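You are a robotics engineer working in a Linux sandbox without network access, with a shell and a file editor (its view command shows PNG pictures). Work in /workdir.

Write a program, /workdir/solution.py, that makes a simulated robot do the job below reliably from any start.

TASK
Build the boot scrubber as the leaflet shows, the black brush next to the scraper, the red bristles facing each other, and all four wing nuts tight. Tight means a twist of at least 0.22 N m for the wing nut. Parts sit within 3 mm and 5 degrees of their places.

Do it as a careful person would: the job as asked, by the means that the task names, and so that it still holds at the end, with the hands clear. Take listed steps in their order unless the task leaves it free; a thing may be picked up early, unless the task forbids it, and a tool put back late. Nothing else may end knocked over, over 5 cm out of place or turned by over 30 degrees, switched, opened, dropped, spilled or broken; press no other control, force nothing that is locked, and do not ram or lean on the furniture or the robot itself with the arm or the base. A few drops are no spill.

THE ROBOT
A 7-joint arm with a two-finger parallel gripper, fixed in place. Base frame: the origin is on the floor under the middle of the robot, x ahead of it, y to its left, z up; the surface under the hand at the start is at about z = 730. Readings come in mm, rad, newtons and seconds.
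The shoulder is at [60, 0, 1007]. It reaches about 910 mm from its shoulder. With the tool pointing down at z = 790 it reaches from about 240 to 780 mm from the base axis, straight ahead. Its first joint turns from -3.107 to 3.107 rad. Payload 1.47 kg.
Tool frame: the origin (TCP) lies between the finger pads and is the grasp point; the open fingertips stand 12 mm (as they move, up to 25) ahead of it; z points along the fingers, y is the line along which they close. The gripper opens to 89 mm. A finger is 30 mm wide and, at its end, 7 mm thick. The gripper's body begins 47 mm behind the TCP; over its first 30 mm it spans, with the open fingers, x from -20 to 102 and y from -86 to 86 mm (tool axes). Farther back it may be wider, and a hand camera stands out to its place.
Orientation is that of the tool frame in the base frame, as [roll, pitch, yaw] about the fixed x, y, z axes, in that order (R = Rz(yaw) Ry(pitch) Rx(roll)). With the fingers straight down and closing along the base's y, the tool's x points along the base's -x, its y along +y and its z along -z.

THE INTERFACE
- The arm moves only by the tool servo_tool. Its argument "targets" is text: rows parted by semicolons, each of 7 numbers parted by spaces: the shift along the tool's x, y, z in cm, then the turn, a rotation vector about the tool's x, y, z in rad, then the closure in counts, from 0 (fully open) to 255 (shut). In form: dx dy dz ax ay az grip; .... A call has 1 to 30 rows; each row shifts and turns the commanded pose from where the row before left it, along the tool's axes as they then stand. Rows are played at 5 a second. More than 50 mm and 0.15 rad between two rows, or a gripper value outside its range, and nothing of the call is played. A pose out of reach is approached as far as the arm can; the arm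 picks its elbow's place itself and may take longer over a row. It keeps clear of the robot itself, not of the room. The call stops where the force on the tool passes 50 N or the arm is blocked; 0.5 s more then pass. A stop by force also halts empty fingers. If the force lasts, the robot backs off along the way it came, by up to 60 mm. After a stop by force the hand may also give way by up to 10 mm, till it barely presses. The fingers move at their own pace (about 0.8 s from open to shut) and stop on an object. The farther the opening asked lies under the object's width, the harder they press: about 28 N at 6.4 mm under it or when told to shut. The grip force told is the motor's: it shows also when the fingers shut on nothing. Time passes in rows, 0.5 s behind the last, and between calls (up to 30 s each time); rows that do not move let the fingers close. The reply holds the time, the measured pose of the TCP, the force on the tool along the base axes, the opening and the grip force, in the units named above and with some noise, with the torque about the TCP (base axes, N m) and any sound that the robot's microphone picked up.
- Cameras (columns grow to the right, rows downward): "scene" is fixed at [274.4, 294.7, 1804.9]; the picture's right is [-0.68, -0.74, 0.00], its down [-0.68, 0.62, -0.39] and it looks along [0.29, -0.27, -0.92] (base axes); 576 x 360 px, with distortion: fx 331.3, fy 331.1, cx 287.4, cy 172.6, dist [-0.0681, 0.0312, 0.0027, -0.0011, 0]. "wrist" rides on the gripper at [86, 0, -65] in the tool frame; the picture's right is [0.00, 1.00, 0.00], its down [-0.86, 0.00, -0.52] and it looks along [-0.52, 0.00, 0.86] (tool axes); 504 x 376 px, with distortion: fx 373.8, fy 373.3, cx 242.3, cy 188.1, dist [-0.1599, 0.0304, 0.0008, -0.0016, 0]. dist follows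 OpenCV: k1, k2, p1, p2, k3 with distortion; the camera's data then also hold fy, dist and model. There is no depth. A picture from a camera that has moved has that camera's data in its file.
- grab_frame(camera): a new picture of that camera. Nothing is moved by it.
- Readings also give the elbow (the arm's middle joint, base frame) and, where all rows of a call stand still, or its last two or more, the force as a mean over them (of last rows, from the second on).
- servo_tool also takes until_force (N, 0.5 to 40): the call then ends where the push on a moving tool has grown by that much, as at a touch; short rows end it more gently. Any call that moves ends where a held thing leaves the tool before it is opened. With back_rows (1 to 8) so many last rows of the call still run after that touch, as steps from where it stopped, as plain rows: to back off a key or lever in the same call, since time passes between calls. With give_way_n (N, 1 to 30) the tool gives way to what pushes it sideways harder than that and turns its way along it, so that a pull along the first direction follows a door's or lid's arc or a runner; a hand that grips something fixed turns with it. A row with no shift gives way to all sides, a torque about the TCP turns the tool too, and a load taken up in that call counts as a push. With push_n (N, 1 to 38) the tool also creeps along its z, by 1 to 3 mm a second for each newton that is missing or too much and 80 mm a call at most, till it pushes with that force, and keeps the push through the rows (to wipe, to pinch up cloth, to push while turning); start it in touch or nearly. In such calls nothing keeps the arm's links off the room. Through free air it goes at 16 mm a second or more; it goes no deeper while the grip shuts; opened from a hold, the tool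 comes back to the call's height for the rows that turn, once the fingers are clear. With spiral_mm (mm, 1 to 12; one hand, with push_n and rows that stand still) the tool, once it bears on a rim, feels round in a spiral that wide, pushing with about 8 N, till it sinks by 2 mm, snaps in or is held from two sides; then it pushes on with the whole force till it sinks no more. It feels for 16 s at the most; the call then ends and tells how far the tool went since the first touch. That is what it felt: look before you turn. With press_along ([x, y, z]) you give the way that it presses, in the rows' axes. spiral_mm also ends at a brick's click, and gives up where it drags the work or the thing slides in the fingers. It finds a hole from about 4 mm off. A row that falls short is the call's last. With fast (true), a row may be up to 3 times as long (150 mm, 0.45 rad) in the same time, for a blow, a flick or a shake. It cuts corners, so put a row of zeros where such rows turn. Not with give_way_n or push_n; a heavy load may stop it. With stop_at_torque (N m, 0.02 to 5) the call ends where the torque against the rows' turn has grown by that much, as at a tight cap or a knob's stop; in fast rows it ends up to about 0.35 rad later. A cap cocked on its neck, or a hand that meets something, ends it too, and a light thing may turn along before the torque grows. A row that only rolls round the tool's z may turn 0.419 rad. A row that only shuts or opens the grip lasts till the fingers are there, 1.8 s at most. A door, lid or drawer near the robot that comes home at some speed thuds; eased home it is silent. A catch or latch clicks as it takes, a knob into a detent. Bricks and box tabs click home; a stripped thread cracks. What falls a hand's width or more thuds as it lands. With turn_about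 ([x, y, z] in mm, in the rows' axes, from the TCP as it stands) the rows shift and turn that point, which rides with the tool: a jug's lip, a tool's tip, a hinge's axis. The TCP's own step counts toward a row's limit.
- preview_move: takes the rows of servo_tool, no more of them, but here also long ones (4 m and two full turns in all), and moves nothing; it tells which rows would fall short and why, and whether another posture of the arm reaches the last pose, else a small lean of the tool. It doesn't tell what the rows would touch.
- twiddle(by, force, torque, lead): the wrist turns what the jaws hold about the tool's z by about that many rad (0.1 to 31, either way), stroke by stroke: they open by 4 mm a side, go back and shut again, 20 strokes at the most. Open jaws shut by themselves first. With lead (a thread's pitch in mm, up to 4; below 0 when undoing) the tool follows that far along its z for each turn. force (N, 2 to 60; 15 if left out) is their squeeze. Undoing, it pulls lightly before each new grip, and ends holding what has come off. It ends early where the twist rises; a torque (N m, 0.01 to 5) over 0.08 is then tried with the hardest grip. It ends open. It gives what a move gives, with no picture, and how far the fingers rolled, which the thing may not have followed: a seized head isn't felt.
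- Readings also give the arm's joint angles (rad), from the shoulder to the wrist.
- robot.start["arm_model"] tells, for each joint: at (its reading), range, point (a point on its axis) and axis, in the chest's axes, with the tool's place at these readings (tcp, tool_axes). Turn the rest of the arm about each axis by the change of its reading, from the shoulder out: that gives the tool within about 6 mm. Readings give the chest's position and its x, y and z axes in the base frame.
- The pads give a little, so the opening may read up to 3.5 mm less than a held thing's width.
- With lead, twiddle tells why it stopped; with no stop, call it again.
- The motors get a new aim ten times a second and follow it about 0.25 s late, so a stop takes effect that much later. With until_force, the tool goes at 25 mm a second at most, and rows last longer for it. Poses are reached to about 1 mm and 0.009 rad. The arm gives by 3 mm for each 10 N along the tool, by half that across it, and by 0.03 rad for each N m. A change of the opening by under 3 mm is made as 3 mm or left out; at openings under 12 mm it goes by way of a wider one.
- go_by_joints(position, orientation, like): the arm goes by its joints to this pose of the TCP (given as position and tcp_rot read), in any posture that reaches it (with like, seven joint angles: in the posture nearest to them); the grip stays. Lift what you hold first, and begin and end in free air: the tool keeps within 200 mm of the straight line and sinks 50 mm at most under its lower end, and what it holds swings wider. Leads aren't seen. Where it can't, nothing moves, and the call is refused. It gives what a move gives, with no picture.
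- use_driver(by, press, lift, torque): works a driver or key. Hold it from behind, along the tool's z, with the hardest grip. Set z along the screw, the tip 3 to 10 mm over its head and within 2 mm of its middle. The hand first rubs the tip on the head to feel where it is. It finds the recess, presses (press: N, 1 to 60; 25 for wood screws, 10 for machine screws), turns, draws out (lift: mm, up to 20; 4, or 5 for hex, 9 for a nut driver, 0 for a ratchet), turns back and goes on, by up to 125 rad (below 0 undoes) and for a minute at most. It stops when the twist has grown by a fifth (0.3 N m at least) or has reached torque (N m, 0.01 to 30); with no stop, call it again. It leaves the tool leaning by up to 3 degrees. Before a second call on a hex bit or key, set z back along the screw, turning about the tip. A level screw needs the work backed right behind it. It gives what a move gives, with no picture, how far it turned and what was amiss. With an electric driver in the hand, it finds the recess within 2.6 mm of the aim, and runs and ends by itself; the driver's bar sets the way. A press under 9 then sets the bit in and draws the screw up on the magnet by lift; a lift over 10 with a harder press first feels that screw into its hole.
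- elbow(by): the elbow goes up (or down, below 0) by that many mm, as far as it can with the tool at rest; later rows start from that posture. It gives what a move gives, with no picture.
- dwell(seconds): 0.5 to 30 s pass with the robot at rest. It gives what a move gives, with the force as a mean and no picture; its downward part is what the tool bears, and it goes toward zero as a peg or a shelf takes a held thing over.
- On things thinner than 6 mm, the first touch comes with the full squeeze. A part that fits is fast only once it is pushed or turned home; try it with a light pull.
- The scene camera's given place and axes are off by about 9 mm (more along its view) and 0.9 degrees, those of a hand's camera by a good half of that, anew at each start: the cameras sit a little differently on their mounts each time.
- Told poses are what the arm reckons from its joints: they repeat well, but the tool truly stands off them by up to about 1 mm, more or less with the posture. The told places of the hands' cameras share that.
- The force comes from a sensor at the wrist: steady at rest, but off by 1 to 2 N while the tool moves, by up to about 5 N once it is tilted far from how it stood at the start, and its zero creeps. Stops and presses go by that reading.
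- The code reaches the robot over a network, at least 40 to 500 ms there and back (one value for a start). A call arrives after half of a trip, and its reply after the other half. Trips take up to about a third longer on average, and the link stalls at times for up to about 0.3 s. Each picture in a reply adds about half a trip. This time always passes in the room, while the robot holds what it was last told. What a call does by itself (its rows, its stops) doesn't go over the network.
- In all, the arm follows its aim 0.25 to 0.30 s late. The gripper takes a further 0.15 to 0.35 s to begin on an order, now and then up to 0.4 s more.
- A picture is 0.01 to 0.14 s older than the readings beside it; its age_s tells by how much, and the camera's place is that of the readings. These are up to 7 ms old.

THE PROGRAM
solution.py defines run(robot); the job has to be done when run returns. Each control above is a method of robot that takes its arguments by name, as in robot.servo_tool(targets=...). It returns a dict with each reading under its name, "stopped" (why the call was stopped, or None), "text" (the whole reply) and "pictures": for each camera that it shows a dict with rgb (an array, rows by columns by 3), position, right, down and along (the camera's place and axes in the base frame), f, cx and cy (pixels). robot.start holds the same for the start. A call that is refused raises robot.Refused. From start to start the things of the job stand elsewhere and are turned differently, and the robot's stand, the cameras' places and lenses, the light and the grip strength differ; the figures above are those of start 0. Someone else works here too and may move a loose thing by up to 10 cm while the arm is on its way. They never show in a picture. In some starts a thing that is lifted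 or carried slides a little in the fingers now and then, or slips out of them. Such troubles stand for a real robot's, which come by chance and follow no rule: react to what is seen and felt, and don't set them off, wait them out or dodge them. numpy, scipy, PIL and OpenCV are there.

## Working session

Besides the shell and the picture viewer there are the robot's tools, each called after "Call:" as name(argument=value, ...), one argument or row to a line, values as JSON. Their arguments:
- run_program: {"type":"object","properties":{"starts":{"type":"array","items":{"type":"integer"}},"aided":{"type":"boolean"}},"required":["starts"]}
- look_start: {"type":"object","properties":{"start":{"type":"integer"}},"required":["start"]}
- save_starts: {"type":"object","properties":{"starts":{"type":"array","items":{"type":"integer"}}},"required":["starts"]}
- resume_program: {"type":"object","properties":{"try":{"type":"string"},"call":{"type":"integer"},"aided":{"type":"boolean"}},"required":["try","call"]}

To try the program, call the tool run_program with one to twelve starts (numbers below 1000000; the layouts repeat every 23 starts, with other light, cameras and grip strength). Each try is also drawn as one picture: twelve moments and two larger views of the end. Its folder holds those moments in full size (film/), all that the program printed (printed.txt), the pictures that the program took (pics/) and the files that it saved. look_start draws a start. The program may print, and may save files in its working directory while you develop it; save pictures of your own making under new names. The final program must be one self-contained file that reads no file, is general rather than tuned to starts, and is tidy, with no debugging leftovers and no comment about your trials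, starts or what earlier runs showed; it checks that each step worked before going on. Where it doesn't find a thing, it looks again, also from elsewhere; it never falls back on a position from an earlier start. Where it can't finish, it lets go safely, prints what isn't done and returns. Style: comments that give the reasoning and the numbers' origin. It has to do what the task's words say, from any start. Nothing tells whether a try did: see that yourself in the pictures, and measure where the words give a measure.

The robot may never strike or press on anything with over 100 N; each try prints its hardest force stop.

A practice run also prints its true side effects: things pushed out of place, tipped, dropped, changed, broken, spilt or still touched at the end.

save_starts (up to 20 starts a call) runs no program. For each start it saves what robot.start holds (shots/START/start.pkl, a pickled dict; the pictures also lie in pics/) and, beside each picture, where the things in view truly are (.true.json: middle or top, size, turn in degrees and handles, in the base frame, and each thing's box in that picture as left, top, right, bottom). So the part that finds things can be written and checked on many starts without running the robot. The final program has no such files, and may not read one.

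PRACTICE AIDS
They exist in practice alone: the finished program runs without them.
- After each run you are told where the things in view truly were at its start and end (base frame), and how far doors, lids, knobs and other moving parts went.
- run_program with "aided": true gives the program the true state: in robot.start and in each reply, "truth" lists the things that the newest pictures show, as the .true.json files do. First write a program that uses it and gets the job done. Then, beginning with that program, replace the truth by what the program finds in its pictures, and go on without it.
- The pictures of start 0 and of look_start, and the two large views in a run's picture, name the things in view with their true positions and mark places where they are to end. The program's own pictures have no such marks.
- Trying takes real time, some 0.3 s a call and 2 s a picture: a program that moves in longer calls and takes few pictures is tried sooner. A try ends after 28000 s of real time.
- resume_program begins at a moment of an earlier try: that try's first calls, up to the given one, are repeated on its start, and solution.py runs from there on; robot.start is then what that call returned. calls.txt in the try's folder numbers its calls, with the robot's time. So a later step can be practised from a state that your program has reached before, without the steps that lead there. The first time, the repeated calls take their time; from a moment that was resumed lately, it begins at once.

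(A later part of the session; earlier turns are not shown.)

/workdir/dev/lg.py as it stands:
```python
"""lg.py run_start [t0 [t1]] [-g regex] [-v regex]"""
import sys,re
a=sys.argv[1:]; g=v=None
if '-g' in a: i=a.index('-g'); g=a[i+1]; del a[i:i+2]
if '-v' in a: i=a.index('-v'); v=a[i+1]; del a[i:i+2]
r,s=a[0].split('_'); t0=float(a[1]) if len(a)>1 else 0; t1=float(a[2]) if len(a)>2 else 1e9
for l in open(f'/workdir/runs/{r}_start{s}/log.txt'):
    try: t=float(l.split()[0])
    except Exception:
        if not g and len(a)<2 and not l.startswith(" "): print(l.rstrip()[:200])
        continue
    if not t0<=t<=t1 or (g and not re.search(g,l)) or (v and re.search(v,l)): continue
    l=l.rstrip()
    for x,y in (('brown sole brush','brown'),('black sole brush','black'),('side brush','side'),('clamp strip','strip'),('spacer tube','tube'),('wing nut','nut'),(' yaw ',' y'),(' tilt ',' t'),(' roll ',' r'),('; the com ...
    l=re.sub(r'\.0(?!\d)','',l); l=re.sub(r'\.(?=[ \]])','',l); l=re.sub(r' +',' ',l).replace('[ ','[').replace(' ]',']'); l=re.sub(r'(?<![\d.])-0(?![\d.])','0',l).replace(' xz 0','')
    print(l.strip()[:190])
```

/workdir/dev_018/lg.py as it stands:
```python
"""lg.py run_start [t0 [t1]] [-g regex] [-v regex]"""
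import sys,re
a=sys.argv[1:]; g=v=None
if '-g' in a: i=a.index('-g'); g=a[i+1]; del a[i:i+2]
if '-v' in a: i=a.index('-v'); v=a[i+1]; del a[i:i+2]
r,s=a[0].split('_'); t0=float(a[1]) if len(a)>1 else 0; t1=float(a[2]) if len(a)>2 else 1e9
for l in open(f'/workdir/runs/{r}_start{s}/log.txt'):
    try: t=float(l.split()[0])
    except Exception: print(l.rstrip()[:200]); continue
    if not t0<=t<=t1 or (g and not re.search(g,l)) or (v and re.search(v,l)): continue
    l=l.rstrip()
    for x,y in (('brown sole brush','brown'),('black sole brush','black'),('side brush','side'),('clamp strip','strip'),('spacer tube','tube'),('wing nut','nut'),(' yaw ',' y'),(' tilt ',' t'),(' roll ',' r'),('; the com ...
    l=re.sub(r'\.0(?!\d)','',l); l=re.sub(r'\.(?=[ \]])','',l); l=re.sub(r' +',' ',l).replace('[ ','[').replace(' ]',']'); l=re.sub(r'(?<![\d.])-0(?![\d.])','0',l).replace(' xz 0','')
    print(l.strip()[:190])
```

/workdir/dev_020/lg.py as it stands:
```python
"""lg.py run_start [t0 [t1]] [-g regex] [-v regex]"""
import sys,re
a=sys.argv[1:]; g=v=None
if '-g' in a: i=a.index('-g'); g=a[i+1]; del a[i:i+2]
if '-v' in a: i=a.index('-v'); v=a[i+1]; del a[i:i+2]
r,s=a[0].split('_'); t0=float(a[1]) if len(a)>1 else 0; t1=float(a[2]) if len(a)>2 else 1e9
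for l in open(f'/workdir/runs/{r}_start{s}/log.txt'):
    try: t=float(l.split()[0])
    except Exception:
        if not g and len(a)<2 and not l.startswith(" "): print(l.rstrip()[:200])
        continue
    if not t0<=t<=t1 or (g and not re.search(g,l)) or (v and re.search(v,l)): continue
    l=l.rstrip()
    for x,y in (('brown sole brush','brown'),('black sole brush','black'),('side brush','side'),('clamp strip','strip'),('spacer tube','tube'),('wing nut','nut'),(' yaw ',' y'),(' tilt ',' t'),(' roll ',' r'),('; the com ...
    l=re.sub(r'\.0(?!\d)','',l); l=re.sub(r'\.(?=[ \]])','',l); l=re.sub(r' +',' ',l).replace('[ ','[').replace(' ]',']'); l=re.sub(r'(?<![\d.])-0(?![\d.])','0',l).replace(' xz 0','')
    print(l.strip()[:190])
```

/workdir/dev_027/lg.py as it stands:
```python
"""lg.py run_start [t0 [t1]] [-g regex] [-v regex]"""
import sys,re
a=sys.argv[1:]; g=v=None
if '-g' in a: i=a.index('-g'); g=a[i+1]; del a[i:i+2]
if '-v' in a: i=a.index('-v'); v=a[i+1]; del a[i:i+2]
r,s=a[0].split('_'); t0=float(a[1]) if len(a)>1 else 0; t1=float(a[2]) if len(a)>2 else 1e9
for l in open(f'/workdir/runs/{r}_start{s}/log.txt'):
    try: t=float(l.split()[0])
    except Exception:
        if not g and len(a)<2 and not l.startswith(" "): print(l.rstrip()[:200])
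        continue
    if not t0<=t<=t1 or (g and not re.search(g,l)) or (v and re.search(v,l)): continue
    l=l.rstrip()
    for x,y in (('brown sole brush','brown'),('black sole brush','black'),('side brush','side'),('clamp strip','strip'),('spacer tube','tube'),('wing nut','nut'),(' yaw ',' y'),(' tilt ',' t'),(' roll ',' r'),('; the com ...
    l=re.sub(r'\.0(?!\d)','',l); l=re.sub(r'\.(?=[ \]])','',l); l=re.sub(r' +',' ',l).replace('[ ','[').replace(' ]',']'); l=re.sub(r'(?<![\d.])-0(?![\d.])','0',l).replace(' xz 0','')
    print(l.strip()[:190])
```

Call:
run_program(
  starts=[161,163,166,171],
  aided=true,
)

```text
start 161: the program ran to its end; ended at 463 s after 216 calls; force stops 0; side effects: none; picture: runs/029_start161/film.png
truly, at the start (base frame, mm): black sole brush middle [802.0, -286.0, 760.0], turned 32.0 degrees; brown sole brush middle [706.0, -309.0, 760.0], turned -90.0 degrees; brown sole brush middle [634.0, -309.0, 760.0], turned -90.0 degrees; mud scraper middle [573.0, -309.0, 766.0], turned -90.0 degrees; side brush middle [698.0, 337.0, 758.0], turned -90.0 degrees; clamp strip middle [698.0, 163.0, 751.0], turned -90.0 degrees; side brush middle [698.0, 245.0, 758.0], turned -90.0 degrees; clamp strip middle [698.0, -181.0, 751.0], turned -90.0 degrees; spacer tube middle [552.0, 324.0, 759.0], turned -169.0 degrees; spacer tube middle [533.0, 290.0, 759.0], turned -90.0 degrees; spacer tube middle [524.0, 27.0, 759.0], turned -95.0 degrees; spacer tube middle [571.0, 246.0, 759.0], turned -4.0 degrees; wing nut middle [432.0, -208.0, 738.0], turned 16.0 degrees; wing nut middle [483.0, -239.0, 739.0], turned 168.0 degrees; wing nut middle [449.0, -323.0, 738.0], turned 27.0 degrees; wing nut middle [467.0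, -380.0, 738.0], turned -81.0 degrees
truly, at the end (base frame, mm): black sole brush middle [345.0, -131.0, 750.0], turned -56.0 degrees; brown sole brush middle [729.0, -21.0, 767.0], turned -93.0 degrees; brown sole brush middle [668.0, -17.0, 767.0], turned 87.0 degrees; mud scraper middle [540.0, -312.0, 766.0], turned -93.0 degrees; side brush middle [701.0, 327.0, 758.0], turned -94.0 degrees; clamp strip middle [691.0, 154.0, 751.0], turned -93.0 degrees; side brush middle [459.0, -525.0, 758.0], turned 163.0 degrees; clamp strip middle [675.0, -189.0, 751.0], turned -93.0 degrees; spacer tube middle [555.0, 322.0, 759.0], turned -173.0 degrees; spacer tube middle [533.0, 289.0, 759.0], turned -94.0 degrees; spacer tube middle [509.0, 27.0, 759.0], turned -98.0 degrees; spacer tube middle [569.0, 243.0, 759.0], turned -8.0 degrees; wing nut middle [432.0, -208.0, 738.0], turned 16.0 degrees; wing nut middle [453.0, -237.0, 739.0], turned 154.0 degrees; wing nut middle [439.0, -324.0, 738.0], turned 26.0 degrees; wing nut middle [442.0, -377.0, 738.0], turned -93.0 degrees
The boot scrubber is built, and its four wing nuts are tight.

start 163: the program ran to its end; ended at 612 s after 328 calls; force stops 0; side effects: none; picture: runs/029_start163/film.png
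truly, at the start (base frame, mm): black sole brush middle [778.0, -259.0, 760.0], turned -90.0 degrees; brown sole brush middle [706.0, -259.0, 760.0], turned -90.0 degrees; brown sole brush middle [634.0, -259.0, 760.0], turned -90.0 degrees; mud scraper middle [573.0, -259.0, 766.0], turned -90.0 degrees; side brush middle [698.0, 387.0, 758.0], turned -90.0 degrees; clamp strip middle [698.0, 213.0, 751.0], turned -90.0 degrees; side brush middle [698.0, 295.0, 758.0], turned -90.0 degrees; clamp strip middle [698.0, -131.0, 751.0], turned -90.0 degrees; spacer tube middle [467.0, 333.0, 739.0], turned -95.0 degrees; spacer tube middle [591.0, 458.0, 739.0], turned 179.0 degrees; spacer tube middle [462.0, 293.0, 739.0], turned 94.0 degrees; spacer tube middle [544.0, 258.0, 759.0], turned 21.0 degrees; wing nut middle [525.0, -17.0, 749.0], turned -166.0 degrees; wing nut middle [438.0, -101.0, 738.0], turned -131.0 degrees; wing nut middle [499.0, -254.0, 749.0], turned 33.0 degrees; wing nut middle [503.0, -316.0, 749.0], turned -144.0 degrees
truly, at the end (base frame, mm): black sole brush middle [610.0, 36.0, 767.0], turned 88.0 degrees; brown sole brush middle [733.0, 32.0, 767.0], turned -92.0 degrees; brown sole brush middle [671.0, 34.0, 767.0], turned -92.0 degrees; mud scraper middle [562.0, 38.0, 773.0], turned 88.0 degrees; side brush middle [677.0, -109.0, 802.0], turned 11.0 degrees; clamp strip middle [690.0, 206.0, 751.0], turned -92.0 degrees; side brush middle [669.0, -111.0, 768.0], turned 90.0 degrees; clamp strip middle [681.0, -139.0, 751.0], turned -90.0 degrees; spacer tube middle [467.0, 333.0, 739.0], turned -95.0 degrees; spacer tube middle [591.0, 458.0, 739.0], turned 179.0 degrees; spacer tube middle [462.0, 293.0, 739.0], turned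 94.0 degrees; spacer tube middle [539.0, 257.0, 759.0], turned 19.0 degrees; wing nut middle [511.0, -18.0, 749.0], turned -169.0 degrees; wing nut middle [438.0, -101.0, 738.0], turned -131.0 degrees; wing nut middle [475.0, -253.0, 749.0], turned 31.0 degrees; wing nut middle [512.0, -301.0, 748.0], turned -53.0 degrees
The boot scrubber is built, and its four wing nuts are tight.

start 166: the program ran to its end; ended at 675 s after 423 calls; force stops 0; side effects: none; picture: runs/029_start166/film.png
truly, at the start (base frame, mm): black sole brush middle [789.0, -338.0, 760.0], turned -118.0 degrees; brown sole brush middle [706.0, -359.0, 760.0], turned -90.0 degrees; brown sole brush middle [634.0, -359.0, 760.0], turned -90.0 degrees; mud scraper middle [573.0, -359.0, 766.0], turned -90.0 degrees; side brush middle [698.0, 288.0, 758.0], turned -90.0 degrees; clamp strip middle [698.0, 113.0, 751.0], turned -90.0 degrees; side brush middle [698.0, 196.0, 758.0], turned -90.0 degrees; clamp strip middle [698.0, -231.0, 751.0], turned -90.0 degrees; spacer tube middle [578.0, 257.0, 759.0], turned 92.0 degrees; spacer tube middle [533.0, 240.0, 759.0], turned -90.0 degrees; spacer tube middle [434.0, 104.0, 748.0], turned 15.0 degrees; spacer tube middle [498.0, 7.0, 759.0], turned -155.0 degrees; wing nut middle [522.0, -134.0, 749.0], turned -180.0 degrees; wing nut middle [474.0, -234.0, 737.0], turned -117.0 degrees; wing nut middle [528.0, -376.0, 749.0], turned -121.0 degrees; wing nut middle [442.0, -401.0, 738.0], turned -67.0 degrees
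truly, at the end (base frame, mm): black sole brush middle [614.0, -61.0, 767.0], turned 88.0 degrees; brown sole brush middle [453.0, -524.0, 750.0], turned 35.0 degrees; brown sole brush middle [676.0, -63.0, 767.0], turned 88.0 degrees; mud scraper middle [574.0, -74.0, 775.0], turned -75.0 degrees; side brush middle [699.0, 283.0, 758.0], turned -92.0 degrees; clamp strip middle [694.0, 109.0, 751.0], turned -92.0 degrees; side brush middle [696.0, 191.0, 758.0], turned -92.0 degrees; clamp strip middle [685.0, -235.0, 751.0], turned -91.0 degrees; spacer tube middle [579.0, 256.0, 759.0], turned 90.0 degrees; spacer tube middle [533.0, 241.0, 759.0], turned -92.0 degrees; spacer tube middle [434.0, 104.0, 748.0], turned 15.0 degrees; spacer tube middle [491.0, 9.0, 759.0], turned -157.0 degrees; wing nut middle [512.0, -124.0, 749.0], turned 167.0 degrees; wing nut middle [462.0, -232.0, 737.0], turned -148.0 degrees; wing nut middle [516.0, -372.0, 749.0], turned -124.0 degrees; wing nut middle [442.0, -401.0, 738.0], turned -67.0 degrees
The boot scrubber is built, and its four wing nuts are tight.

start 171: the program ran to its end; ended at 740 s after 405 calls; force stops 0; side effects: none; picture: runs/029_start171/film.png
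truly, at the start (base frame, mm): black sole brush middle [790.0, -349.0, 760.0], turned 64.0 degrees; brown sole brush middle [706.0, -359.0, 760.0], turned -90.0 degrees; brown sole brush middle [634.0, -359.0, 760.0], turned -90.0 degrees; mud scraper middle [573.0, -359.0, 766.0], turned -90.0 degrees; side brush middle [718.0, 304.0, 758.0], turned 90.0 degrees; clamp strip middle [698.0, 113.0, 751.0], turned -90.0 degrees; side brush middle [698.0, 196.0, 758.0], turned -90.0 degrees; clamp strip middle [698.0, -231.0, 751.0], turned -90.0 degrees; spacer tube middle [503.0, 284.0, 759.0], turned 157.0 degrees; spacer tube middle [550.0, 249.0, 759.0], turned 173.0 degrees; spacer tube middle [457.0, -23.0, 748.0], turned 108.0 degrees; spacer tube middle [429.0, 181.0, 748.0], turned 152.0 degrees; wing nut middle [508.0, -166.0, 749.0], turned 17.0 degrees; wing nut middle [449.0, -267.0, 738.0], turned 115.0 degrees; wing nut middle [509.0, -322.0, 749.0], turned -140.0 degrees; wing nut middle [430.0, -387.0, 738.0], turned 5.0 degrees
truly, at the end (base frame, mm): black sole brush middle [618.0, -60.0, 767.0], turned -90.0 degrees; brown sole brush middle [742.0, -62.0, 767.0], turned 89.0 degrees; brown sole brush middle [680.0, -61.0, 767.0], turned -91.0 degrees; mud scraper middle [570.0, -59.0, 773.0], turned -91.0 degrees; side brush middle [717.0, 301.0, 758.0], turned 89.0 degrees; clamp strip middle [695.0, 111.0, 751.0], turned -91.0 degrees; side brush middle [697.0, -209.0, 767.0], turned 94.0 degrees; clamp strip middle [691.0, -233.0, 751.0], turned -95.0 degrees; spacer tube middle [503.0, 285.0, 759.0], turned 156.0 degrees; spacer tube middle [550.0, 249.0, 759.0], turned 172.0 degrees; spacer tube middle [457.0, -23.0, 748.0], turned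 108.0 degrees; spacer tube middle [429.0, 181.0, 748.0], turned 152.0 degrees; wing nut middle [503.0, -165.0, 749.0], turned 16.0 degrees; wing nut middle [449.0, -267.0, 738.0], turned 115.0 degrees; wing nut middle [502.0, -321.0, 749.0], turned -141.0 degrees; wing nut middle [385.0, -221.0, 738.0], turned 10.0 degrees
The boot scrubber is built, and its four wing nuts are tight.
```

```bash
cd /workdir/dev; python3 lg.py 029_161 30 -v "found (tube|nut)|shoulder|seen|ways up" | head -90
```

```text
30 found side [696.7 334.8 758.4] y-180 t0 0.96 | [698 337 758] y-90 t0
30 found side [696.6 243.7 758.6] y180 t0 0.9 | [698 245 758] y-90 t0
30 found brown [631.8 -310.3 760.6] y90 t0 0.87 | [634 -309 760] y-90 t0
30 found brown [704 -310.2 760.2] y90 t0 0.93 | [706 -309 760] y-90 t0
30 found black [799.9 -287.5 760.4] y32 t0 0.99 | [802 -286 760] y32 t0
30 found strip [696.6 161.5 752.4] y0 t0 0.82 | [698 163 751] y-90 t0
30 found strip [696 -182.5 752.3] y0 t0 0.89 | [698 -181 751] y-90 t0
30 found scraper [570.8 -309.6 765] y90 t0 0.86 | [573 -309 766] y-90 t0
30 found tube [569.6 244.8 759.3] y-4 t0 0.9 | [571 246 759] y-4 t0
30 found tube [522 25.9 759.3] y-6 t0 0.96 | [524 27 759] y-95 t0
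30 found tube [550.3 322.9 759.3] y-4 t0 0.97 | [552 324 759] y-169 t0
30 found tube [531.3 289.1 759.2] y-10 t0 1 | [533 290 759] y-90 t0
30 found nut [429.5 -208.8 738.1] y17 t92 xz -8 0.93 | [432 -208 738] y16 t90
30 found nut [482.7 -241.5 751.2] y178 t80 xz 29 0.8 | [483 -239 739] y168 t86
30 found nut [464.2 -380.8 740.4] y-77 t76 xz 26 0.91 | [467 -380 738] y-81 t90
30 found nut [446.5 -324.2 738.1] y-153 t90 xz 17 0.9 | [449 -323 738] y27 t90
30 fetch brown [631.8 -310.3 760.6] y90 t0 call 17
53.4 plan final y90 t0 r0 w 40 58 cost 0 -> [683.3 -10.2 748.2] y-90 t0 r0
60.3 grip 40 off [0.2 0.3 0.3] f [-0.3 0.1 0.1]
67.7 in hand 11 [1.1 0.2 -0.2] [76 0.91] w 40 brown [683.6 -11.2 879.7] y-90 t0 | [685 -10 880] y90 t0
74.4 lowered [0.7 0.3 4.8] drop 4.17 f [0.2 -0.1 0.1]
82.2 pressed 0 1.3 f [-0.6 0.1 0.8]
86.7 found brown [704.4 -310.2 760.2] y90 t0 0.97 | [706 -309 760] y-90 t0
95.6 plan final y-90 t0 r0 w 40 58 cost 14.4 -> [745.3 -10.3 748.2] y-90 t0 r0
102.5 grip 40 off [0 -0.1 0.7] f [0 -0.1 -0.2]
104.3 TEST TROUBLE no topple
108.8 in hand 15 [0 0 0] [0] w 40 brown [401.2 -109.7 879.4] y170 t0 | [402 -109 880] y-10 t0
115.2 put down dz 0.19 True
130.8 plan final y-10 t5 r0 w 40 58 cost 12.2 -> [745.3 -10.3 748.2] y-90 t5 r0
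137.7 grip 40 off [-0.2 -0.3 -0.6] f [-0.3 0.5 -0.2]
146.9 TOPPLE brown [400.2 -109.5 749.2] y170 t0 85.1 up 84.03 y-138 t0 r-85
151.9 astray [2.6 4 -0.4] [2 2.8 -0.1] 1 {'fast': True} False
153.5 SOUND ['heard: thud']
159.2 pictures [18] | [461 -368 761] y-14 t117
159.2 found brown/98 [457.8 -368.1 757.4] y164 t7 xz -7 0.8 | [461 -368 761] y-14 t117
159.2 fetch brown/98 [457.8 -368.1 757.4] y164 t7 xz -7 call 71
166 not confirmed 19 brown/98 [457.8 -368.1 757.4] y164 t7 xz -7 [0.42 0.42] | [461 -368 761] y-14 t117
166 TROUBLE it is not where it was
228.7 found brown/98 [459 -367.1 760.2] y165 t11 xz -5 0.75 | [461 -368 761] y-14 t117
228.7 fetch brown/98 [459 -367.1 760.2] y165 t11 xz -5 call 113
253.4 plan stage y-14 t8 r19 w 38 56 cost 25 -> [406.6 -95.3 745.2] y-20 t0 r-52
263.1 grip 39.1 off [0.6 0.2 -0.4] f [-0.3 0.7 0.3]
267.9 in hand 42 [-1.5 2.9 0] [110 0.63] w 39.1 brown/98 [400.4 -107.7 944.4] y160 t52 | [401 -108 945] y-20 t44
275.4 put down dz -1.78 True
285.4 found brown [395.2 -124.4 749.2] y158 t0 0.9 | [397 -124 749] y-20 t0
285.4 fetch brown [395.2 -124.4 749.2] y158 t0 call 138
298.3 plan final y-20 t5 r0 w 40 58 cost 12.2 -> [745.3 -10.3 748.2] y-90 t5 r0
305.4 grip 40 off [-0.1 0.1 -0.9] f [-0.2 0.2 0.1]
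310.5 in hand 46 [2.2 -2 6.6] [60 0 0.71] w 40 brown [745.7 -9.9 882.1] y90 t7 xz -7 | [747 -10 880] y-90 t0
310.5 TROUBLE it would not go in
316.6 in hand 47 [-0.2 2.3 0] [72 0.9] w 40 brown [400.6 -10.3 878.5] y170 t0 | [403 -10 879] y-10 t7
321.2 put down dz 6.49 True
335.9 base checked 0.95 [-0.1 -0.1 0 0 0 -0.1]
335.9 fetch brown [401.9 -10.5 755.7] y170 t0 call 163
354.4 plan final y-10 t5 r0 w 40 58 cost 12.2 -> [745.3 -10.3 748.2] y-90 t5 r0
362.1 grip 40 off [0.2 -0.4 -0.9] f [-0.3 0.3 0]
367.3 in hand 54 [0.4 10.1 0.1] [60 0.75] w 40 brown [745.3 -11.7 870.5] y90 t0 | [747 -11 880] y-90 t2
375.4 lowered [0.3 0.1 -5.1] drop -7.02 f [-0.2 0.1 -0.6]
383.1 pressed 0 0.66 f [0.3 0.4 0.5]
396.3 plan stage y32 t25 r0 w 40 58 cost 61 -> [401.2 -110.1 730.2] y-68 t25 r0
403 grip 40 off [-0.3 -0.4 0.3] f [-0.2 0.4 0.2]
412.5 TOPPLE black [799.4 -287.3 760.6] y32 t0 95.64 up 74.58 y-136 t-2 r-84
420.9 TEST TROUBLE no clear way was found
420.9 TEST TROUBLE no clear way was found
420.9 TEST TROUBLE no clear way was found
420.9 TROUBLE no clear way was found
420.9 TROUBLE no clear way was found
420.9 TROUBLE no clear way was found
420.9 TROUBLE no clear way was found
420.9 TROUBLE no clear way was found
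420.9 TROUBLE no clear way was found
420.9 TROUBLE no clear way was found
420.9 TROUBLE no clear way was found
420.9 TROUBLE no clear way was found
420.9 TROUBLE no clear way was found
420.9 TROUBLE no clear way was found
420.9 TROUBLE no clear way was found
420.9 TEST TROUBLE a black could not be built in
420.9 TEST TROUBLE no clear way was found
420.9 fetch scraper [565 -310.7 764.7] y90 t0 call 199
420.9 TROUBLE no clear way was found
420.9 fetch scraper [565 -310.7 764.7] y90 t0 call 199
420.9 TROUBLE no clear way was found
420.9 fetch scraper [565 -310.7 764.7] y90 t0 call 199
420.9 TROUBLE no clear way was found
420.9 fetch scraper [565 -310.7 764.7] y90 t0 call 199
420.9 TROUBLE no clear way was found
420.9 fetch scraper [565 -310.7 764.7] y90 t0 call 199
420.9 TROUBLE no clear way was found
420.9 fetch scraper [565 -310.7 764.7] y90 t0 call 199
```

```bash
cd /workdir/dev; python3 lg.py 029_161 421 -v "found (tube|nut)|shoulder|seen|ways up" | uniq -f1 | head -30; for s in 163; do echo == $s; python3 lg.py 029_$s 80 -v "found (tube|nut)|shoulder|seen|ways up|fetch" | uniq -f1 | cut -c1-150| head -100; done
```

```text
432 plan final y180 t0 r0 w 57 75 cost 0 -> [683.2 -102.2 784.4] y0 t0 r0
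438.8 grip 56.8 off [0.8 0.4 -0.3] f [0.4 0 -0.2]
445.8 TOPPLE side [695.9 244.1 758.4] y180 t0 88.73 up 73.74 y-153 t0 r-89
450.9 astray [20.9 13.5 11.4] [25 12.5 8.7] 1 {'fast': True} False
452.4 astray [-17.4 -11.2 -11.6] [0.1 0.5 -1.7] 3 {} False
457.5 pictures [58] | [459 -525 758] y163 t90
457.5 found scraper [540.8 -313.7 764.7] y87 t0 0.89 | [540 -312 766] y-93 t8
457.5 found nut [443.8 -236.5 738] y155 t98 xz 7 0.85 | [453 -237 739] y154 t82
457.5 end 614.78
== 163
84.6 grip 40 off [0.6 0.2 -0.1] f [-0.1 -0.4 0.2]
86.3 TEST TROUBLE no topple
90 in hand 15 [0.6 0.1 0] [68 0.99] w 40 brown [404.3 -198.5 879.6] y149 t0 | [403 -199 880] y-31 t0
95.3 put down dz 0.09 True
109 plan final y-30 t10 r0 w 40 58 cost 10 -> [748.1 41.6 747.9] y90 t10 r0
115.1 grip 40 off [-0.2 -0.1 0.3] f [-0.4 -0.1 -0.4]
123.9 TOPPLE brown [403 -197.7 748.9] y150 t0 88.4 up 88.71 y-141 t0 r-88
128.7 astray [2.9 3.6 0.6] [-0.3 -1 -1.6] 1 {'fast': True} False
131.7 SOUND ['heard: thud']
135.3 pictures [18] | [487 -422 751] y22 t2
135.3 found brown [488.5 -424.7 748.9] y22 t0 0.73 | [487 -422 751] y22 t2
135.3 found nut [539.5 -298.5 748.7] y-50 t97 xz -6 0.92 | [538 -300 748] y-49 t119
147.1 plan final y22 t10 r0 w 40 58 cost 10 -> [748.1 41.6 747.9] y90 t10 r0
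153.4 grip 40 off [0 0.4 -0.1] f [-0.6 0 -0.2]
157.4 swing refused [635.9 -239.6 995.2] y-138 t1 r-84 [-0.84 0.39 0 1.54 0.18 1.16 -1.29] [-0.22 0.2 0 2.2 -2.3 0.91 -2.12]
163.7 TOPPLE brown [487.6 -421 748.9] y22 t0 84.34 up 80.94 y-138 t1 r-84
168.5 astray [2.4 3.3 0.2] [0.1 -0.6 -1.3] 1 {'fast': True} False
171.2 SOUND ['heard: thud']
175.1 pictures [21] | [526 -464 752] y81 t1
175.1 found brown [521.9 -466.6 748.9] y80 t0 0.79 | [526 -464 752] y81 t1
185.9 plan final y-99 t10 r0 w 40 58 cost 10 -> [748.1 41.6 747.9] y90 t10 r0
192.1 grip 40 off [-0.4 -0.7 -1.3] f [-0.2 -0.5 0.1]
198.7 in hand 24 [0.7 0.1 0] [68 0.73] w 40 brown [747.7 42.6 898.8] y-90 t0 | [747 42 902] y-90 t1
204.5 lowered [-0.1 -0.9 3.4] drop 2.89 f [-0.1 0.2 -0.5]
211.3 pressed 0 0.97 f [-0.4 0.1 0.9]
219.5 plan stage y90 t0 r14 w 44 70 cost 128 rough -> [404 -198.3 729.9] y-30 t0 r14
225.8 grip 40.7 off [-1 0 -0.6] f [-0.3 -0.3 1.5]
228.6 swing refused [639.3 -236.4 961.9] y-154 t0 r-78 [-0.4 0.87 0.06 0.9 0.05 1.14 -1.96] [-0.12 0.33 0 2.06 -1.86 1.02 -2.31]
233.5 TOPPLE black [778.6 -258 760.4] y90 t0 84.57 up 72.19 y-154 t0 r-78
237.8 astray [18.8 17.1 7.8] [20.9 11.5 5.2] 1 {'fast': True} False
239.1 astray [-15 -15.1 -8.3] [-0.9 -2.8 -0.7] 3 {} False
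243.8 pictures [27] | [623 -345 761] y41 t98
243.8 found black [619.7 -348.8 760.4] y42 t13 xz 8 0.92 | [623 -345 761] y41 t98
243.8 found scraper [551.3 -265 764.4] y88 t0 0.92 | [547 -266 766] y-92 t8
243.8 found nut [514.2 -299.6 749.3] y123 t118 xz 8 0.85 | [512 -301 748] y-53 t119
255.5 plan stage y41 t0 r0 w 38 56 cost 0 -> [378.9 -250.4 744.9] y-40 t0 r52
262.9 grip 39.2 off [0.2 0.4 -0.1] f [-0.1 -0.3 0.8]
268.2 in hand 30 [0.3 0 0.1] [292 0.65] w 38.8 black/98 [389.1 -238.4 946] y-40 t52 | [387 -239 945] y-40 t42
274.1 put down dz 0.06 True
282.9 found black [397.6 -227.9 749] y139 t0 0.9 | [396 -229 749] y-41 t0
295.1 plan final y-41 t10 r0 w 40 58 cost 10 -> [624.1 41.7 747.9] y90 t10 r0
302.3 grip 40 off [-0.2 0.7 0.4] f [-0.3 -0.8 0]
307.2 in hand 34 DOUBT [0 0 0] [68 0.5 0.59] w 40 black [623.9 42.8 880] y-90 t0 | [623 42 880] y90 t0
307.2 base has moved
318.4 base checked 0.93 [-13.8 -6.7 0 0 0 -2.1]
323.6 in hand 38 DOUBT [0 0 0] [68 0.45 0.52] w 40 black [610 36.2 880.3] y-92 t0 | [609 35 880] y88 t0
330.1 lowered [0.3 0.1 4.9] drop 4.43 f [-0.2 0.7 0.4] stopped
336.6 pressed 0 0.94 f [-0.5 -0.3 1]
342.9 plan final y87 t0 r0 w 4 22 cost 0 -> [562.3 38.5 747.9] y88 t0 r0
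348.9 astray [-3.5 0.1 -0.1] [-7.3 0.9 2.9] 1 {} False
348.9 grip 4.1 off [0 -3.5 0.2] f [-7.3 0.9 2.9]
353.7 TOPPLE scraper [551 -264.7 764.5] y87 t0 35 up 3 y173 t0 r-35
365.6 pictures [40] | [673 -234 743] y-5 t90
365.6 found scraper/270 [673.9 -234.5 742.9] y-5 t0 0.99 | [673 -234 743] y-5 t90
370.8 plan stage y-5 t0 r0 w 44 62 cost 0 grounded -> [642.9 82.6 785.9] y-2 t0 r0
378.4 astray [0.8 -0.5 3.1] [-1 -0.4 5] 1 {} False
378.4 grip 44 off [0.8 0.4 -1.1] f [-1 -0.4 5]
382.3 in hand 42 [-0.7 0.1 -0.1] [270 0.65] w 44 scraper/270 [642.8 81 862.5] y-2 t0 | [642 82 863] y-2 t90
388.7 put down dz -0.54 True
403.7 astray [1 -1.7 1.7] [0.2 -3.6 3] 1 {} False
403.7 scooped 4.1 f [0.2 -3.6 3]
409.7 in hand 43 [0 0.1 -0.1] [132 0.71] w 4.1 scraper [562.7 38.2 929.3] y88 t0 | [562 39 924] y88 t1
417.6 astray [0.2 -1.1 5.5] [-5.8 -3.8 7.7] 6 {'until_force': 14} False
417.6 lowered [0.2 -1.1 6.5] drop -0.05 f [-5.8 -3.8 7.7]
419.7 astray [0.2 -1.1 5.5] [-0.2 -0.5 0.1] 1 {} False
425.2 pressed 0 1.2 f [-0.1 -0.4 0.9]
431.9 plan final y-2 t0 r0 w 28 46 cost 0 -> [668.9 -57.4 817.9] y-2 t0 r0
436.9 grip 28 off [0.2 -0.5 -0.5] f [0 -0.4 0.2]
439.7 in hand 45 [0 0.3 -0.2] [210 0.78] w 28 strip [700.3 -137.3 865.8] y-2 t0 | [679 -138 867] y-92 t0
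445.4 put down dz -0.33 True
452.1 plan final y-2 t0 r0 w 28 46 cost 0 -> [668.9 -57.4 817.9] y-2 t0 r0
456.8 grip 28 off [0.2 -0.2 0.1] f [0.3 -0.5 0.2]
459.5 in hand 47 [0 0.3 -0.2] [206 0.79] w 28 strip [700.5 -137.2 865.8] y-2 t0 | [680 -137 867] y-92 t0
465.4 put down dz -0.53 True
476.4 plan final y-2 t0 r0 w 57 75 cost 0 -> [675.6 126.5 783.9] y-2 t0 r0
480.9 grip 57.3 off [0.3 -0.3 0.4] f [-0.1 -0.2 0.4]
484 swing refused [661.9 -256.4 994.8] y125 t0 r85 [0.43 0.76 0 0.93 0 1.45 0.47] [-0.75 0.55 0 1.73 1.64 1.36 2.43]
489.4 TOPPLE side [695.3 288 758.1] y178 t0 85.14 up 57.73 y125 t0 r85
500.8 pictures [49] | [670 -119 768] y91 t36
508.6 plan final y-3 t10 r0 w 57 75 cost 10 -> [675.6 126.5 783.9] y-2 t10 r0
512.9 grip 57.3 off [0.4 0.4 -0.3] f [-0.7 -0.9 0.1]
516.4 swing refused [656.7 -252.1 1045] y109 t0 r89 [0.58 0.7 -0.01 0.92 -0.09 1.38 0.62] [-0.68 0.31 0 1.98 1.94 1.15 2.36]
522.7 TOPPLE side [699.7 379.9 758.1] y177 t0 88.73 up 63.35 y109 t0 r89
528.3 astray [0.7 -3.7 2.5] [0.4 -4.2 1.1] 1 {'fast': True} False
534.7 pictures [51] | [672 -110 802] y11 t19
534.7 found side/90 [692.5 -109.6 769.4] y105 t0 0.75 | [666 -112 767] y90 t18
541.8 astray [1.9 -2.4 7.9] [-0.8 -2.1 9.5] 2 {} False
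559 astray [1.4 -0.7 6.4] [-1.6 0 9.1] 2 {} False
569 astray [1.6 -3.7 7.9] [-1.1 -2.4 11.1] 2 {} False
576.2 TEST TROUBLE its pose would not settle
585.9 astray [1.4 0.1 5.9] [-1.8 0.7 8.8] 2 {} False
585.9 plan stage y-78 t0 r0 w 34 52 cost 0 -> [381.7 20.6 743.3] y20 t0 r52
591.5 astray [1.6 0.5 5.9] [0 0.2 1.8] 10 {'until_force': 6} True
591.5 TEST TROUBLE the fingers met something
592.6 astray [-0.3 0.3 5.5] [0 -0.1 -0.1] 2 {} False
594 astray [0.2 0.2 5.7] [-0.1 -0.3 -0.3] 1 {} False
595.1 astray [0.1 -0.2 6.3] [0.2 -0.2 1.3] 2 {} False
599.4 astray [-0.7 -0.2 6.1] [-0.1 -0.3 -0.1] 2 {} False
600.3 astray [-0.2 0.4 5.5] [0.1 -0.2 -0.1] 1 {} False
601.4 astray [0.7 -0.8 9.4] [-0.9 -0.6 5.1] 2 {} False
```

```bash
cd /workdir/dev; for s in 166; do echo == $s; python3 lg.py 029_$s 80 -v "found (tube|nut)|shoulder|ways up|fetch|astray|grip|plan final" | uniq -f1 | cut -c1-140| head -110; done
```

```text
== 166
81 seen 14 brown [706.5 -359.5 760] y90 t0 [0.9 0.88] | [706 -359 760] y-90 t0
89.2 swing refused [648.1 -326.1 959.8] y-146 t0 r-88 [-0.37 0.86 -0.08 0.9 -0.19 1.28 1.2] [-0.33 0.43 0 2.03 -2.35 1.02 -2.05]
89.2 swing refused [627.7 -404 951.3] y-9 t-5 r50 [-0.37 0.86 -0.08 0.9 -0.19 1.28 1.2] [-0.38 0.72 0 1.26 -0.95 1.2 0.13]
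90.4 swing refused [648.1 -326.1 994.8] y-146 t0 r-88 [-0.4 0.79 -0.01 0.92 -0.24 1.33 1.21] [-0.33 0.36 0 2.02 -2.32 0.96 -2.11]
90.4 swing refused [623.5 -403.2 991.3] y-9 t-3 r50 [-0.4 0.79 -0.01 0.92 -0.24 1.33 1.21] [-0.38 0.65 0 1.28 -0.94 1.21 0.1]
91.5 swing refused [648.1 -326.1 1044.8] y-146 t0 r-88 [-0.39 0.71 -0.02 0.91 -0.23 1.42 1.19] [-0.34 0.27 0 2 -2.27 0.88 -2.21]
91.5 swing refused [616.6 -402.4 1048.7] y-9 t-1 r50 [-0.39 0.71 -0.02 0.91 -0.23 1.42 1.19] [-0.38 0.57 0 1.26 -0.92 1.24 0.06]
91.5 swing refused [643.1 -374.3 1044.8] y134 t0 r88 [-0.39 0.71 -0.02 0.91 -0.23 1.42 1.19] [-0.95 0.92 0 1.05 1.49 1.69 2.75]
96.3 TOPPLE brown [706.5 -359.5 760] y90 t0 88.16 up 87.83 y134 t0 r88
104 SOUND ['heard: thud']
109.2 pictures [15] | [685 -59 767] y90 t0
127.2 found brown [463.1 -103.7 749.1] y134 t0 0.91 | [467 -99 762] y-44 t14
132.1 seen 25 brown [467.5 -99.9 756.6] y135 t8 xz -6 [0.95 0.95] | [467 -99 762] y-44 t14
140.1 seen 26 brown [467.7 -99.1 756.7] y136 t8 xz -6 [0.83 0.72] | [467 -99 762] y-44 t14
151.2 swing refused [639.4 -339.4 994.9] y-154 t0 r-88 [-0.25 -0.38 0.04 2.48 -0.07 0.77 0.6] [-0.31 0.39 0 1.99 -2.17 1.04 -2.19]
157.4 TOPPLE brown [467.7 -99.1 756.7] y136 t8 xz -6 88.41 up 87.84 y-154 t0 r-88
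167.5 pictures [27] | [453 -524 750] y35 t98
167.5 found scraper [555.2 -362.8 764.6] y88 t0 0.84 | [555 -362 766] y-92 t0
167.5 found nut [510.3 -125.8 749.8] y178 t86 0.96 | [512 -125 749] y168 t90
279.2 TEST TROUBLE no loose brown was found
282.1 seen 76 black [773.2 -347 760.4] y61 t0 [1 1] | [773 -344 760] y-120 t0
287.6 seen 77 black [773 -345.4 760.1] y60 t0 [0.92 0.87] | [773 -344 760] y-120 t0
287.6 plan stage y-120 t0 r-20 w 44 70 cost 140 rough -> [388.9 -140.7 730.1] y-20 t0 r-20
298 swing refused [630.1 -364 1044.8] y134 t0 r86 [-0.44 0.74 0 0.92 -0.02 1.14 1.65] [-0.95 0.83 0 1.16 1.44 1.67 2.71]
302.8 TOPPLE black [773 -345.4 760.1] y60 t0 95.53 up 83.46 y134 t0 r86
316.6 pictures [78] | [688 -301 761] y135 t98
316.6 found black [688.1 -303.2 760.2] y135 t0 0.79 | [688 -301 761] y135 t98
322.4 seen 79 black/98 [689 -302.2 761.1] y135 t0 [0.95 0.95] | [688 -301 761] y135 t98
327.8 seen 80 black/98 [689 -302.5 761.1] y135 t0 [0.86 0.8] | [688 -301 761] y135 t98
327.8 plan stage y-45 t0 r0 w 38 56 cost 0 -> [394.3 -125.9 745.1] y-20 t0 r-52
337.3 in hand 81 [0.2 -0.2 0.2] [268 0.65] w 39.6 black/98 [388.2 -141.1 921.2] y160 t52 | [388 -139 920] y160 t46
342.8 put down dz 0.47 True
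350.6 found black [384 -154.3 749.1] y160 t0 0.99 | [383 -154 749] y160 t0
354.2 seen 83 black [384.3 -155 749.4] y160 t0 [0.99 0.99] | [383 -154 749] y160 t0
361.9 seen 84 black [384 -154.9 749.7] y160 t0 [0.98 0.96] | [383 -154 749] y160 t0
372.7 in hand 85 [-0.1 0 0] [64 0.94] w 40 black [623.5 -60.1 880] y91 t0 | [623 -58 880] y91 t0
372.7 base has moved
383 base checked 0.79 [-9.6 -3.7 0 0 0 -1.8]
384.8 in hand 89 [-1.9 0 -0.1] [64 0.86] w 40 black [614.6 -60 880] y88 t0 | [614 -59 875] y88 t5
389.3 touch at -0.6 f [0.4 0.1 0.5] t [-6 9 -3]
391.3 firmer -2.3 f [0.7 -0.5 -0.5] stopped
393.1 pushed to [0.6 0.5 3.9] way 10.1 None
393.1 lowered [0.6 0.5 3.9] drop 3.51 f [-1.4 -0.1 6.2]
400 pressed 0 0.9 f [0 0.2 1.3]
404.4 seen 90 scraper [548.9 -362.5 764.6] y88 t0 [0.88 0.88] | [551 -361 766] y-92 t8
415.3 TOPPLE scraper [548.9 -362.5 764.6] y88 t0 35 up 3 y27 t0 r35
423 pictures [91] | [669 -334 743] y28 t90
423 found scraper/270 [669.9 -336.6 742.9] y28 t0 0.99 | [669 -334 743] y28 t90
429.1 seen 92 scraper/270 [669.7 -336.7 742.5] y28 t0 [0.93 0.93] | [669 -334 743] y28 t90
429.1 plan stage y28 t0 r0 w 44 62 cost 0 grounded -> [646.5 -16.2 786.1] y-2 t0 r0
440.4 in hand 93 [-0.8 0 -0.3] [254 0.75] w 44 scraper/270 [646.2 -16.1 862.8] y-1 t0 | [646 -13 863] y-2 t90
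445.6 put down dz -0.65 True
459.8 TROUBLE the fingers closed to 6.8 mm
467.6 seen 94 scraper/270 [646.6 -33.2 787.8] y-1 t0 [0.88 0.88] | [646 -30 788] y-1 t90
472.3 seen 95 scraper/270 [646.6 -33.2 787.8] y-1 t0 [0.85 0.82] | [646 -30 788] y-1 t90
472.3 plan stage y-1 t0 r0 w 44 62 cost 0 grounded -> [646.5 -16.2 786.1] y-2 t0 r0
483.5 in hand 96 [-0.4 0.1 -0.3] [254 0.75] w 44 scraper/270 [646 -17.1 862.7] y-1 t0 | [646 -14 863] y-1 t90
488.7 put down dz -0.53 True
502.8 TROUBLE the fingers closed to 7.6 mm
511.4 seen 97 scraper/270 [646.9 -31.9 787.2] y-3 t0 [0.86 0.86] | [647 -29 788] y-3 t90
516.1 seen 98 scraper/270 [646.8 -32 787.2] y-3 t0 [0.83 0.79] | [647 -29 788] y-3 t90
516.1 plan stage y-3 t0 r0 w 44 62 cost 7.2 grounded -> [646.5 -16.2 786.1] y-2 t0 r0
527.1 in hand 99 [-0.7 0.1 -0.1] [212 0.71] w 44 scraper/270 [645.9 -15.9 863.1] y-2 t0 | [647 -13 864] y-2 t90
532.2 put down dz -0.46 True
545.7 scooped 4 f [0.4 -1.4 1.5]
549.8 in hand 100 [0.1 10.3 0] [132 0.82] w 4 scraper [565.8 -61.1 919] y-91 t0 | [565 -62 925] y-91 t0
557.5 lowered [0.7 1.5 8.4] drop -10.27 f [0.4 0.2 1] stopped
562.5 pressed 0 19 f [0.4 0.6 1.5]
562.5 TROUBLE it does not sit in its place
574.7 base checked 0.7 [0.4 -0.2 0 0.1 0 0]
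578.5 seen 104 scraper [566.2 -49.6 771.7] y-92 t0 [0.82 0.82] | [566 -63 788] y-92 t13
587.4 in hand 105 DOUBT [0 0 0] [132 0.4 0.46] w 4 scraper [565.7 -61.2 884.6] y-92 t0 | [565 -75 901] y-92 t14
595.1 lowered [0.3 0.4 1.9] drop 0 f [0.5 0.8 -0.9]
600.5 pressed 0 17.45 f [0.9 0 1.2]
600.5 TROUBLE it does not sit in its place
612.7 base checked 0.76 [0.3 0.1 0 0 0 0.1]
622.1 not confirmed 110 scraper [566.5 -60.6 773.5] y-92 t0 [0.4 0.35] | [574 -74 775] y-75 t70
622.1 TROUBLE it is not where it was
634 found scraper/270 [573.6 -76.7 770.3] y-75 t28 xz 16 0.83 | [574 -74 775] y-75 t70
634 TROUBLE the hand cannot get at it
645.5 seen 113 scraper/270 [572.7 -75.9 772.6] y-75 t30 xz 18 [0.74 0.72] | [574 -74 775] y-75 t70
645.5 TROUBLE the hand cannot get at it
655.3 seen 115 scraper/270 [572.6 -75.8 773.1] y-75 t30 xz 18 [0.74 0.73] | [574 -74 775] y-75 t70
655.3 TROUBLE the hand cannot get at it
667 seen 117 scraper/270 [572.6 -76.5 771.4] y-75 t29 xz 17 [0.71 0.72] | [574 -74 775] y-75 t70
667 TROUBLE the hand cannot get at it
674.4 TIME UP
674.4 end 956.21
```

```bash
cd /workdir/dev; for s in 171; do echo == $s; python3 lg.py 029_$s 80 -v "found (tube|nut)|shoulder|seen|ways up|fetch|astray|grip|plan final|swing" | uniq -f1 | cut -c1-140| head -90; done
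```

```text
== 171
89.3 TEST TROUBLE no topple
93.3 in hand 14 [0.4 0.1 0] [68 1] w 40 brown [403.8 -159.3 880.1] y110 t0 | [403 -159 880] y-70 t0
98.5 put down dz -0.04 True
121.8 TOPPLE brown [403.7 -159 749.4] y110 t0 86.99 up 85.64 y-152 t1 r-87
128.4 SOUND ['heard: thud']
131.9 pictures [17] | [439 -408 756] y-169 t99
131.9 found scraper [556.7 -360.6 764.9] y89 t0 0.86 | [560 -360 766] y-91 t8
140.4 found brown/98 [439.5 -407.4 756.1] y-169 t6 xz -6 0.84 | [439 -408 756] y-169 t99
145.5 plan stage y11 t6 r0 w 38 56 cost 0 -> [409.3 -144.4 745.4] y-20 t0 r-52
155.5 in hand 22 [0.2 -0.1 0.1] [114 0.67] w 38.7 brown/98 [404.4 -159 921.2] y160 t52 | [404 -159 920] y160 t43
161.4 put down dz -0.16 True
170.3 found brown [400.1 -169.4 749.4] y159 t0 0.91 | [400 -169 749] y158 t0
170.3 found nut [385.5 -221.6 738.8] y-169 t87 xz 19 0.94 | [385 -221 738] y10 t90
192.7 in hand 26 [0.6 0 0.1] [68 0.95] w 40 brown [747.7 -59.4 880.4] y90 t0 | [747 -59 880] y90 t0
198.1 touch at -1.21 f [0.1 0.2 1.1] t [2 7 0]
200.2 firmer -1.21 f [0.5 0.2 0.7] stopped
202 pushed to [1 0.1 8.7] way 10.13 None
218.8 spiral to [-6.4 -3.2 2.9] way 10.13 None
218.8 lowered [-6.4 -3.2 2.9] drop 3.34 f [2.8 0.4 7.4]
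226.5 pressed 0 0.88 f [-0.5 0.6 1.1]
235.3 plan stage y-117 t0 r-26 w 44 70 cost 152 rough -> [403.8 -119.2 730.4] y-17 t0 r-26
248.3 TOPPLE black [781.3 -352.2 760.8] y63 t0 94.8 up 51.86 y-166 t0 r82
261.4 pictures [29] | [405 -84 749] y19 t0
261.4 found black [405.4 -84.4 749.6] y19 t0 0.94 | [405 -84 749] y19 t0
281.4 TOPPLE black [405.8 -84.3 749.9] y19 t0 89.22 up 63.94 y127 t0 r89
292.4 pictures [32] | [366 111 750] y50 t98
292.4 found black [366.9 110.9 749.3] y50 t0 0.87 | [366 111 750] y50 t98
304.5 base checked 0.93 [-5.2 -2 0 0 0 -0.9]
320.6 plan stage y50 t0 r0 w 38 56 cost 0 -> [403.4 96.5 745.4] y0 t0 r-52
329.9 in hand 39 [0.1 0 0] [278 0.67] w 38.7 black/98 [403.8 80.5 921] y180 t52 | [402 81 920] y0 t42
335.6 put down dz -0.16 True
344.1 found black [403.3 60.6 749.6] y-1 t0 0.86 | [402 61 749] y-1 t0
366.7 in hand 43 [-0.1 0 0] [64 0.92] w 40 black [618.6 -61.1 880.6] y-91 t0 | [618 -61 880] y-91 t0
372.3 lowered [-0.2 -0.1 4] drop 3.65 f [0.4 0.6 -0.5]
378.8 pressed 0 0.88 f [-0.1 0.8 1.2]
395.4 TOPPLE scraper [557.7 -360.7 764.8] y89 t0 35 up 3 y-17 t0 r35
405.5 pictures [45] | [671 -337 743] y-17 t90
405.5 found scraper/270 [671.1 -338.7 743.3] y-17 t0 0.99 | [671 -337 743] y-17 t90
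411 plan stage y-17 t0 r0 w 44 62 cost 0 grounded -> [650.2 -13.4 786.3] y-1 t0 r0
422.2 in hand 47 [-0.9 -0.2 -0.1] [268 0.72] w 43.9 scraper/270 [649.5 -12.3 862.8] y-1 t0 | [649 -11 863] y-1 t90
427.9 put down dz -0.88 True
442.2 scooped 3.9 f [0.6 -0.7 2.4]
446.4 in hand 48 [0 10.3 0] [132 0.78] w 3.9 scraper [570 -59.8 920.1] y-91 t0 | [569 -63 925] y-91 t2
452 touch at -2.28 f [0.1 0.2 -1.4] t [-3 1 0]
454.1 firmer -7.78 f [1 1.5 2.8]
456.1 lowered [0.3 0.5 8.7] drop -10.34 f [-0.2 1 2] stopped
462.8 pressed 0 18.74 f [-0.4 0.7 1.5]
462.8 TROUBLE it does not sit in its place
475.6 base checked 0.8 [0.1 -0.1 0 0 0 0]
488.6 in hand 53 DOUBT [0 0 0] [132 0.44 0.64] w 3.9 scraper [570.1 -59.3 885.1] y-91 t0 | [569 -75 901] y-91 t14
496.9 lowered [0 0.2 2.3] drop 0 f [0.4 0.4 -0.1]
502.3 pressed 0 17.88 f [0.2 0.7 1.7]
502.3 TROUBLE it does not sit in its place
514.9 base checked 0.77 [0.2 -0.2 0 0 0 0]
554 in hand 62 DOUBT [0 0 0] [132 0.07 0.23] w 3.9 scraper [569.9 -59.6 884.7] y-91 t0 | [569 -59 902] y-91 t15
562 lowered [-0.1 -0.7 1.3] drop 0 f [0.9 0.3 -1.1]
567.1 pressed 0 19.3 f [0.5 0.9 1.8]
567.1 TROUBLE it does not sit in its place
580 base checked 0.79 [0 -0.1 0 0 0 0]
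602.3 in hand 69 [-0.4 0 0] [132 0.82] w 3.9 scraper [571.2 -58.7 884.6] y-91 t0 | [570 -60 886] y-91 t1
610.2 lowered [0.2 0.7 0.8] drop 0 f [-0.2 3.9 0.7]
616.6 pressed 0 0.78 f [0 0.5 1]
631 in hand 71 [-0.2 0.2 -0.3] [204 0.82] w 28.1 strip [691.9 -232.5 866.7] y-1 t1 xz -1 | [691 -233 867] y-91 t0
636.8 put down dz -0.54 True
650.9 in hand 73 [-0.3 0.2 -0.3] [208 0.81] w 28.1 strip [690.7 -233 866.3] y-1 t1 xz -1 | [689 -233 867] y-91 t0
656.3 put down dz -0.36 True
678.8 TOPPLE side [698.3 193.4 758.5] y179 t0 94.51 up 70.95 y133 t0 r85
687.4 SOUND ['heard: thud']
690.8 pictures [75] | [697 -209 767] y94 t24
706.4 TEST TROUBLE no topple
708.5 in hand 77 [-0.1 0.1 0] [52 0.88] w 57.2 side [707 295.8 877.8] y-1 t0 | [705 295 877] y89 t0
714.3 put down dz -0.33 True
728.1 TEST TROUBLE no topple
730.3 in hand 79 [0 0 0.1] [52 0.84] w 57.2 side [707.5 297 878.2] y-1 t0 | [706 296 878] y89 t0
736 put down dz -0.31 True
738.9 end 1020.86
```

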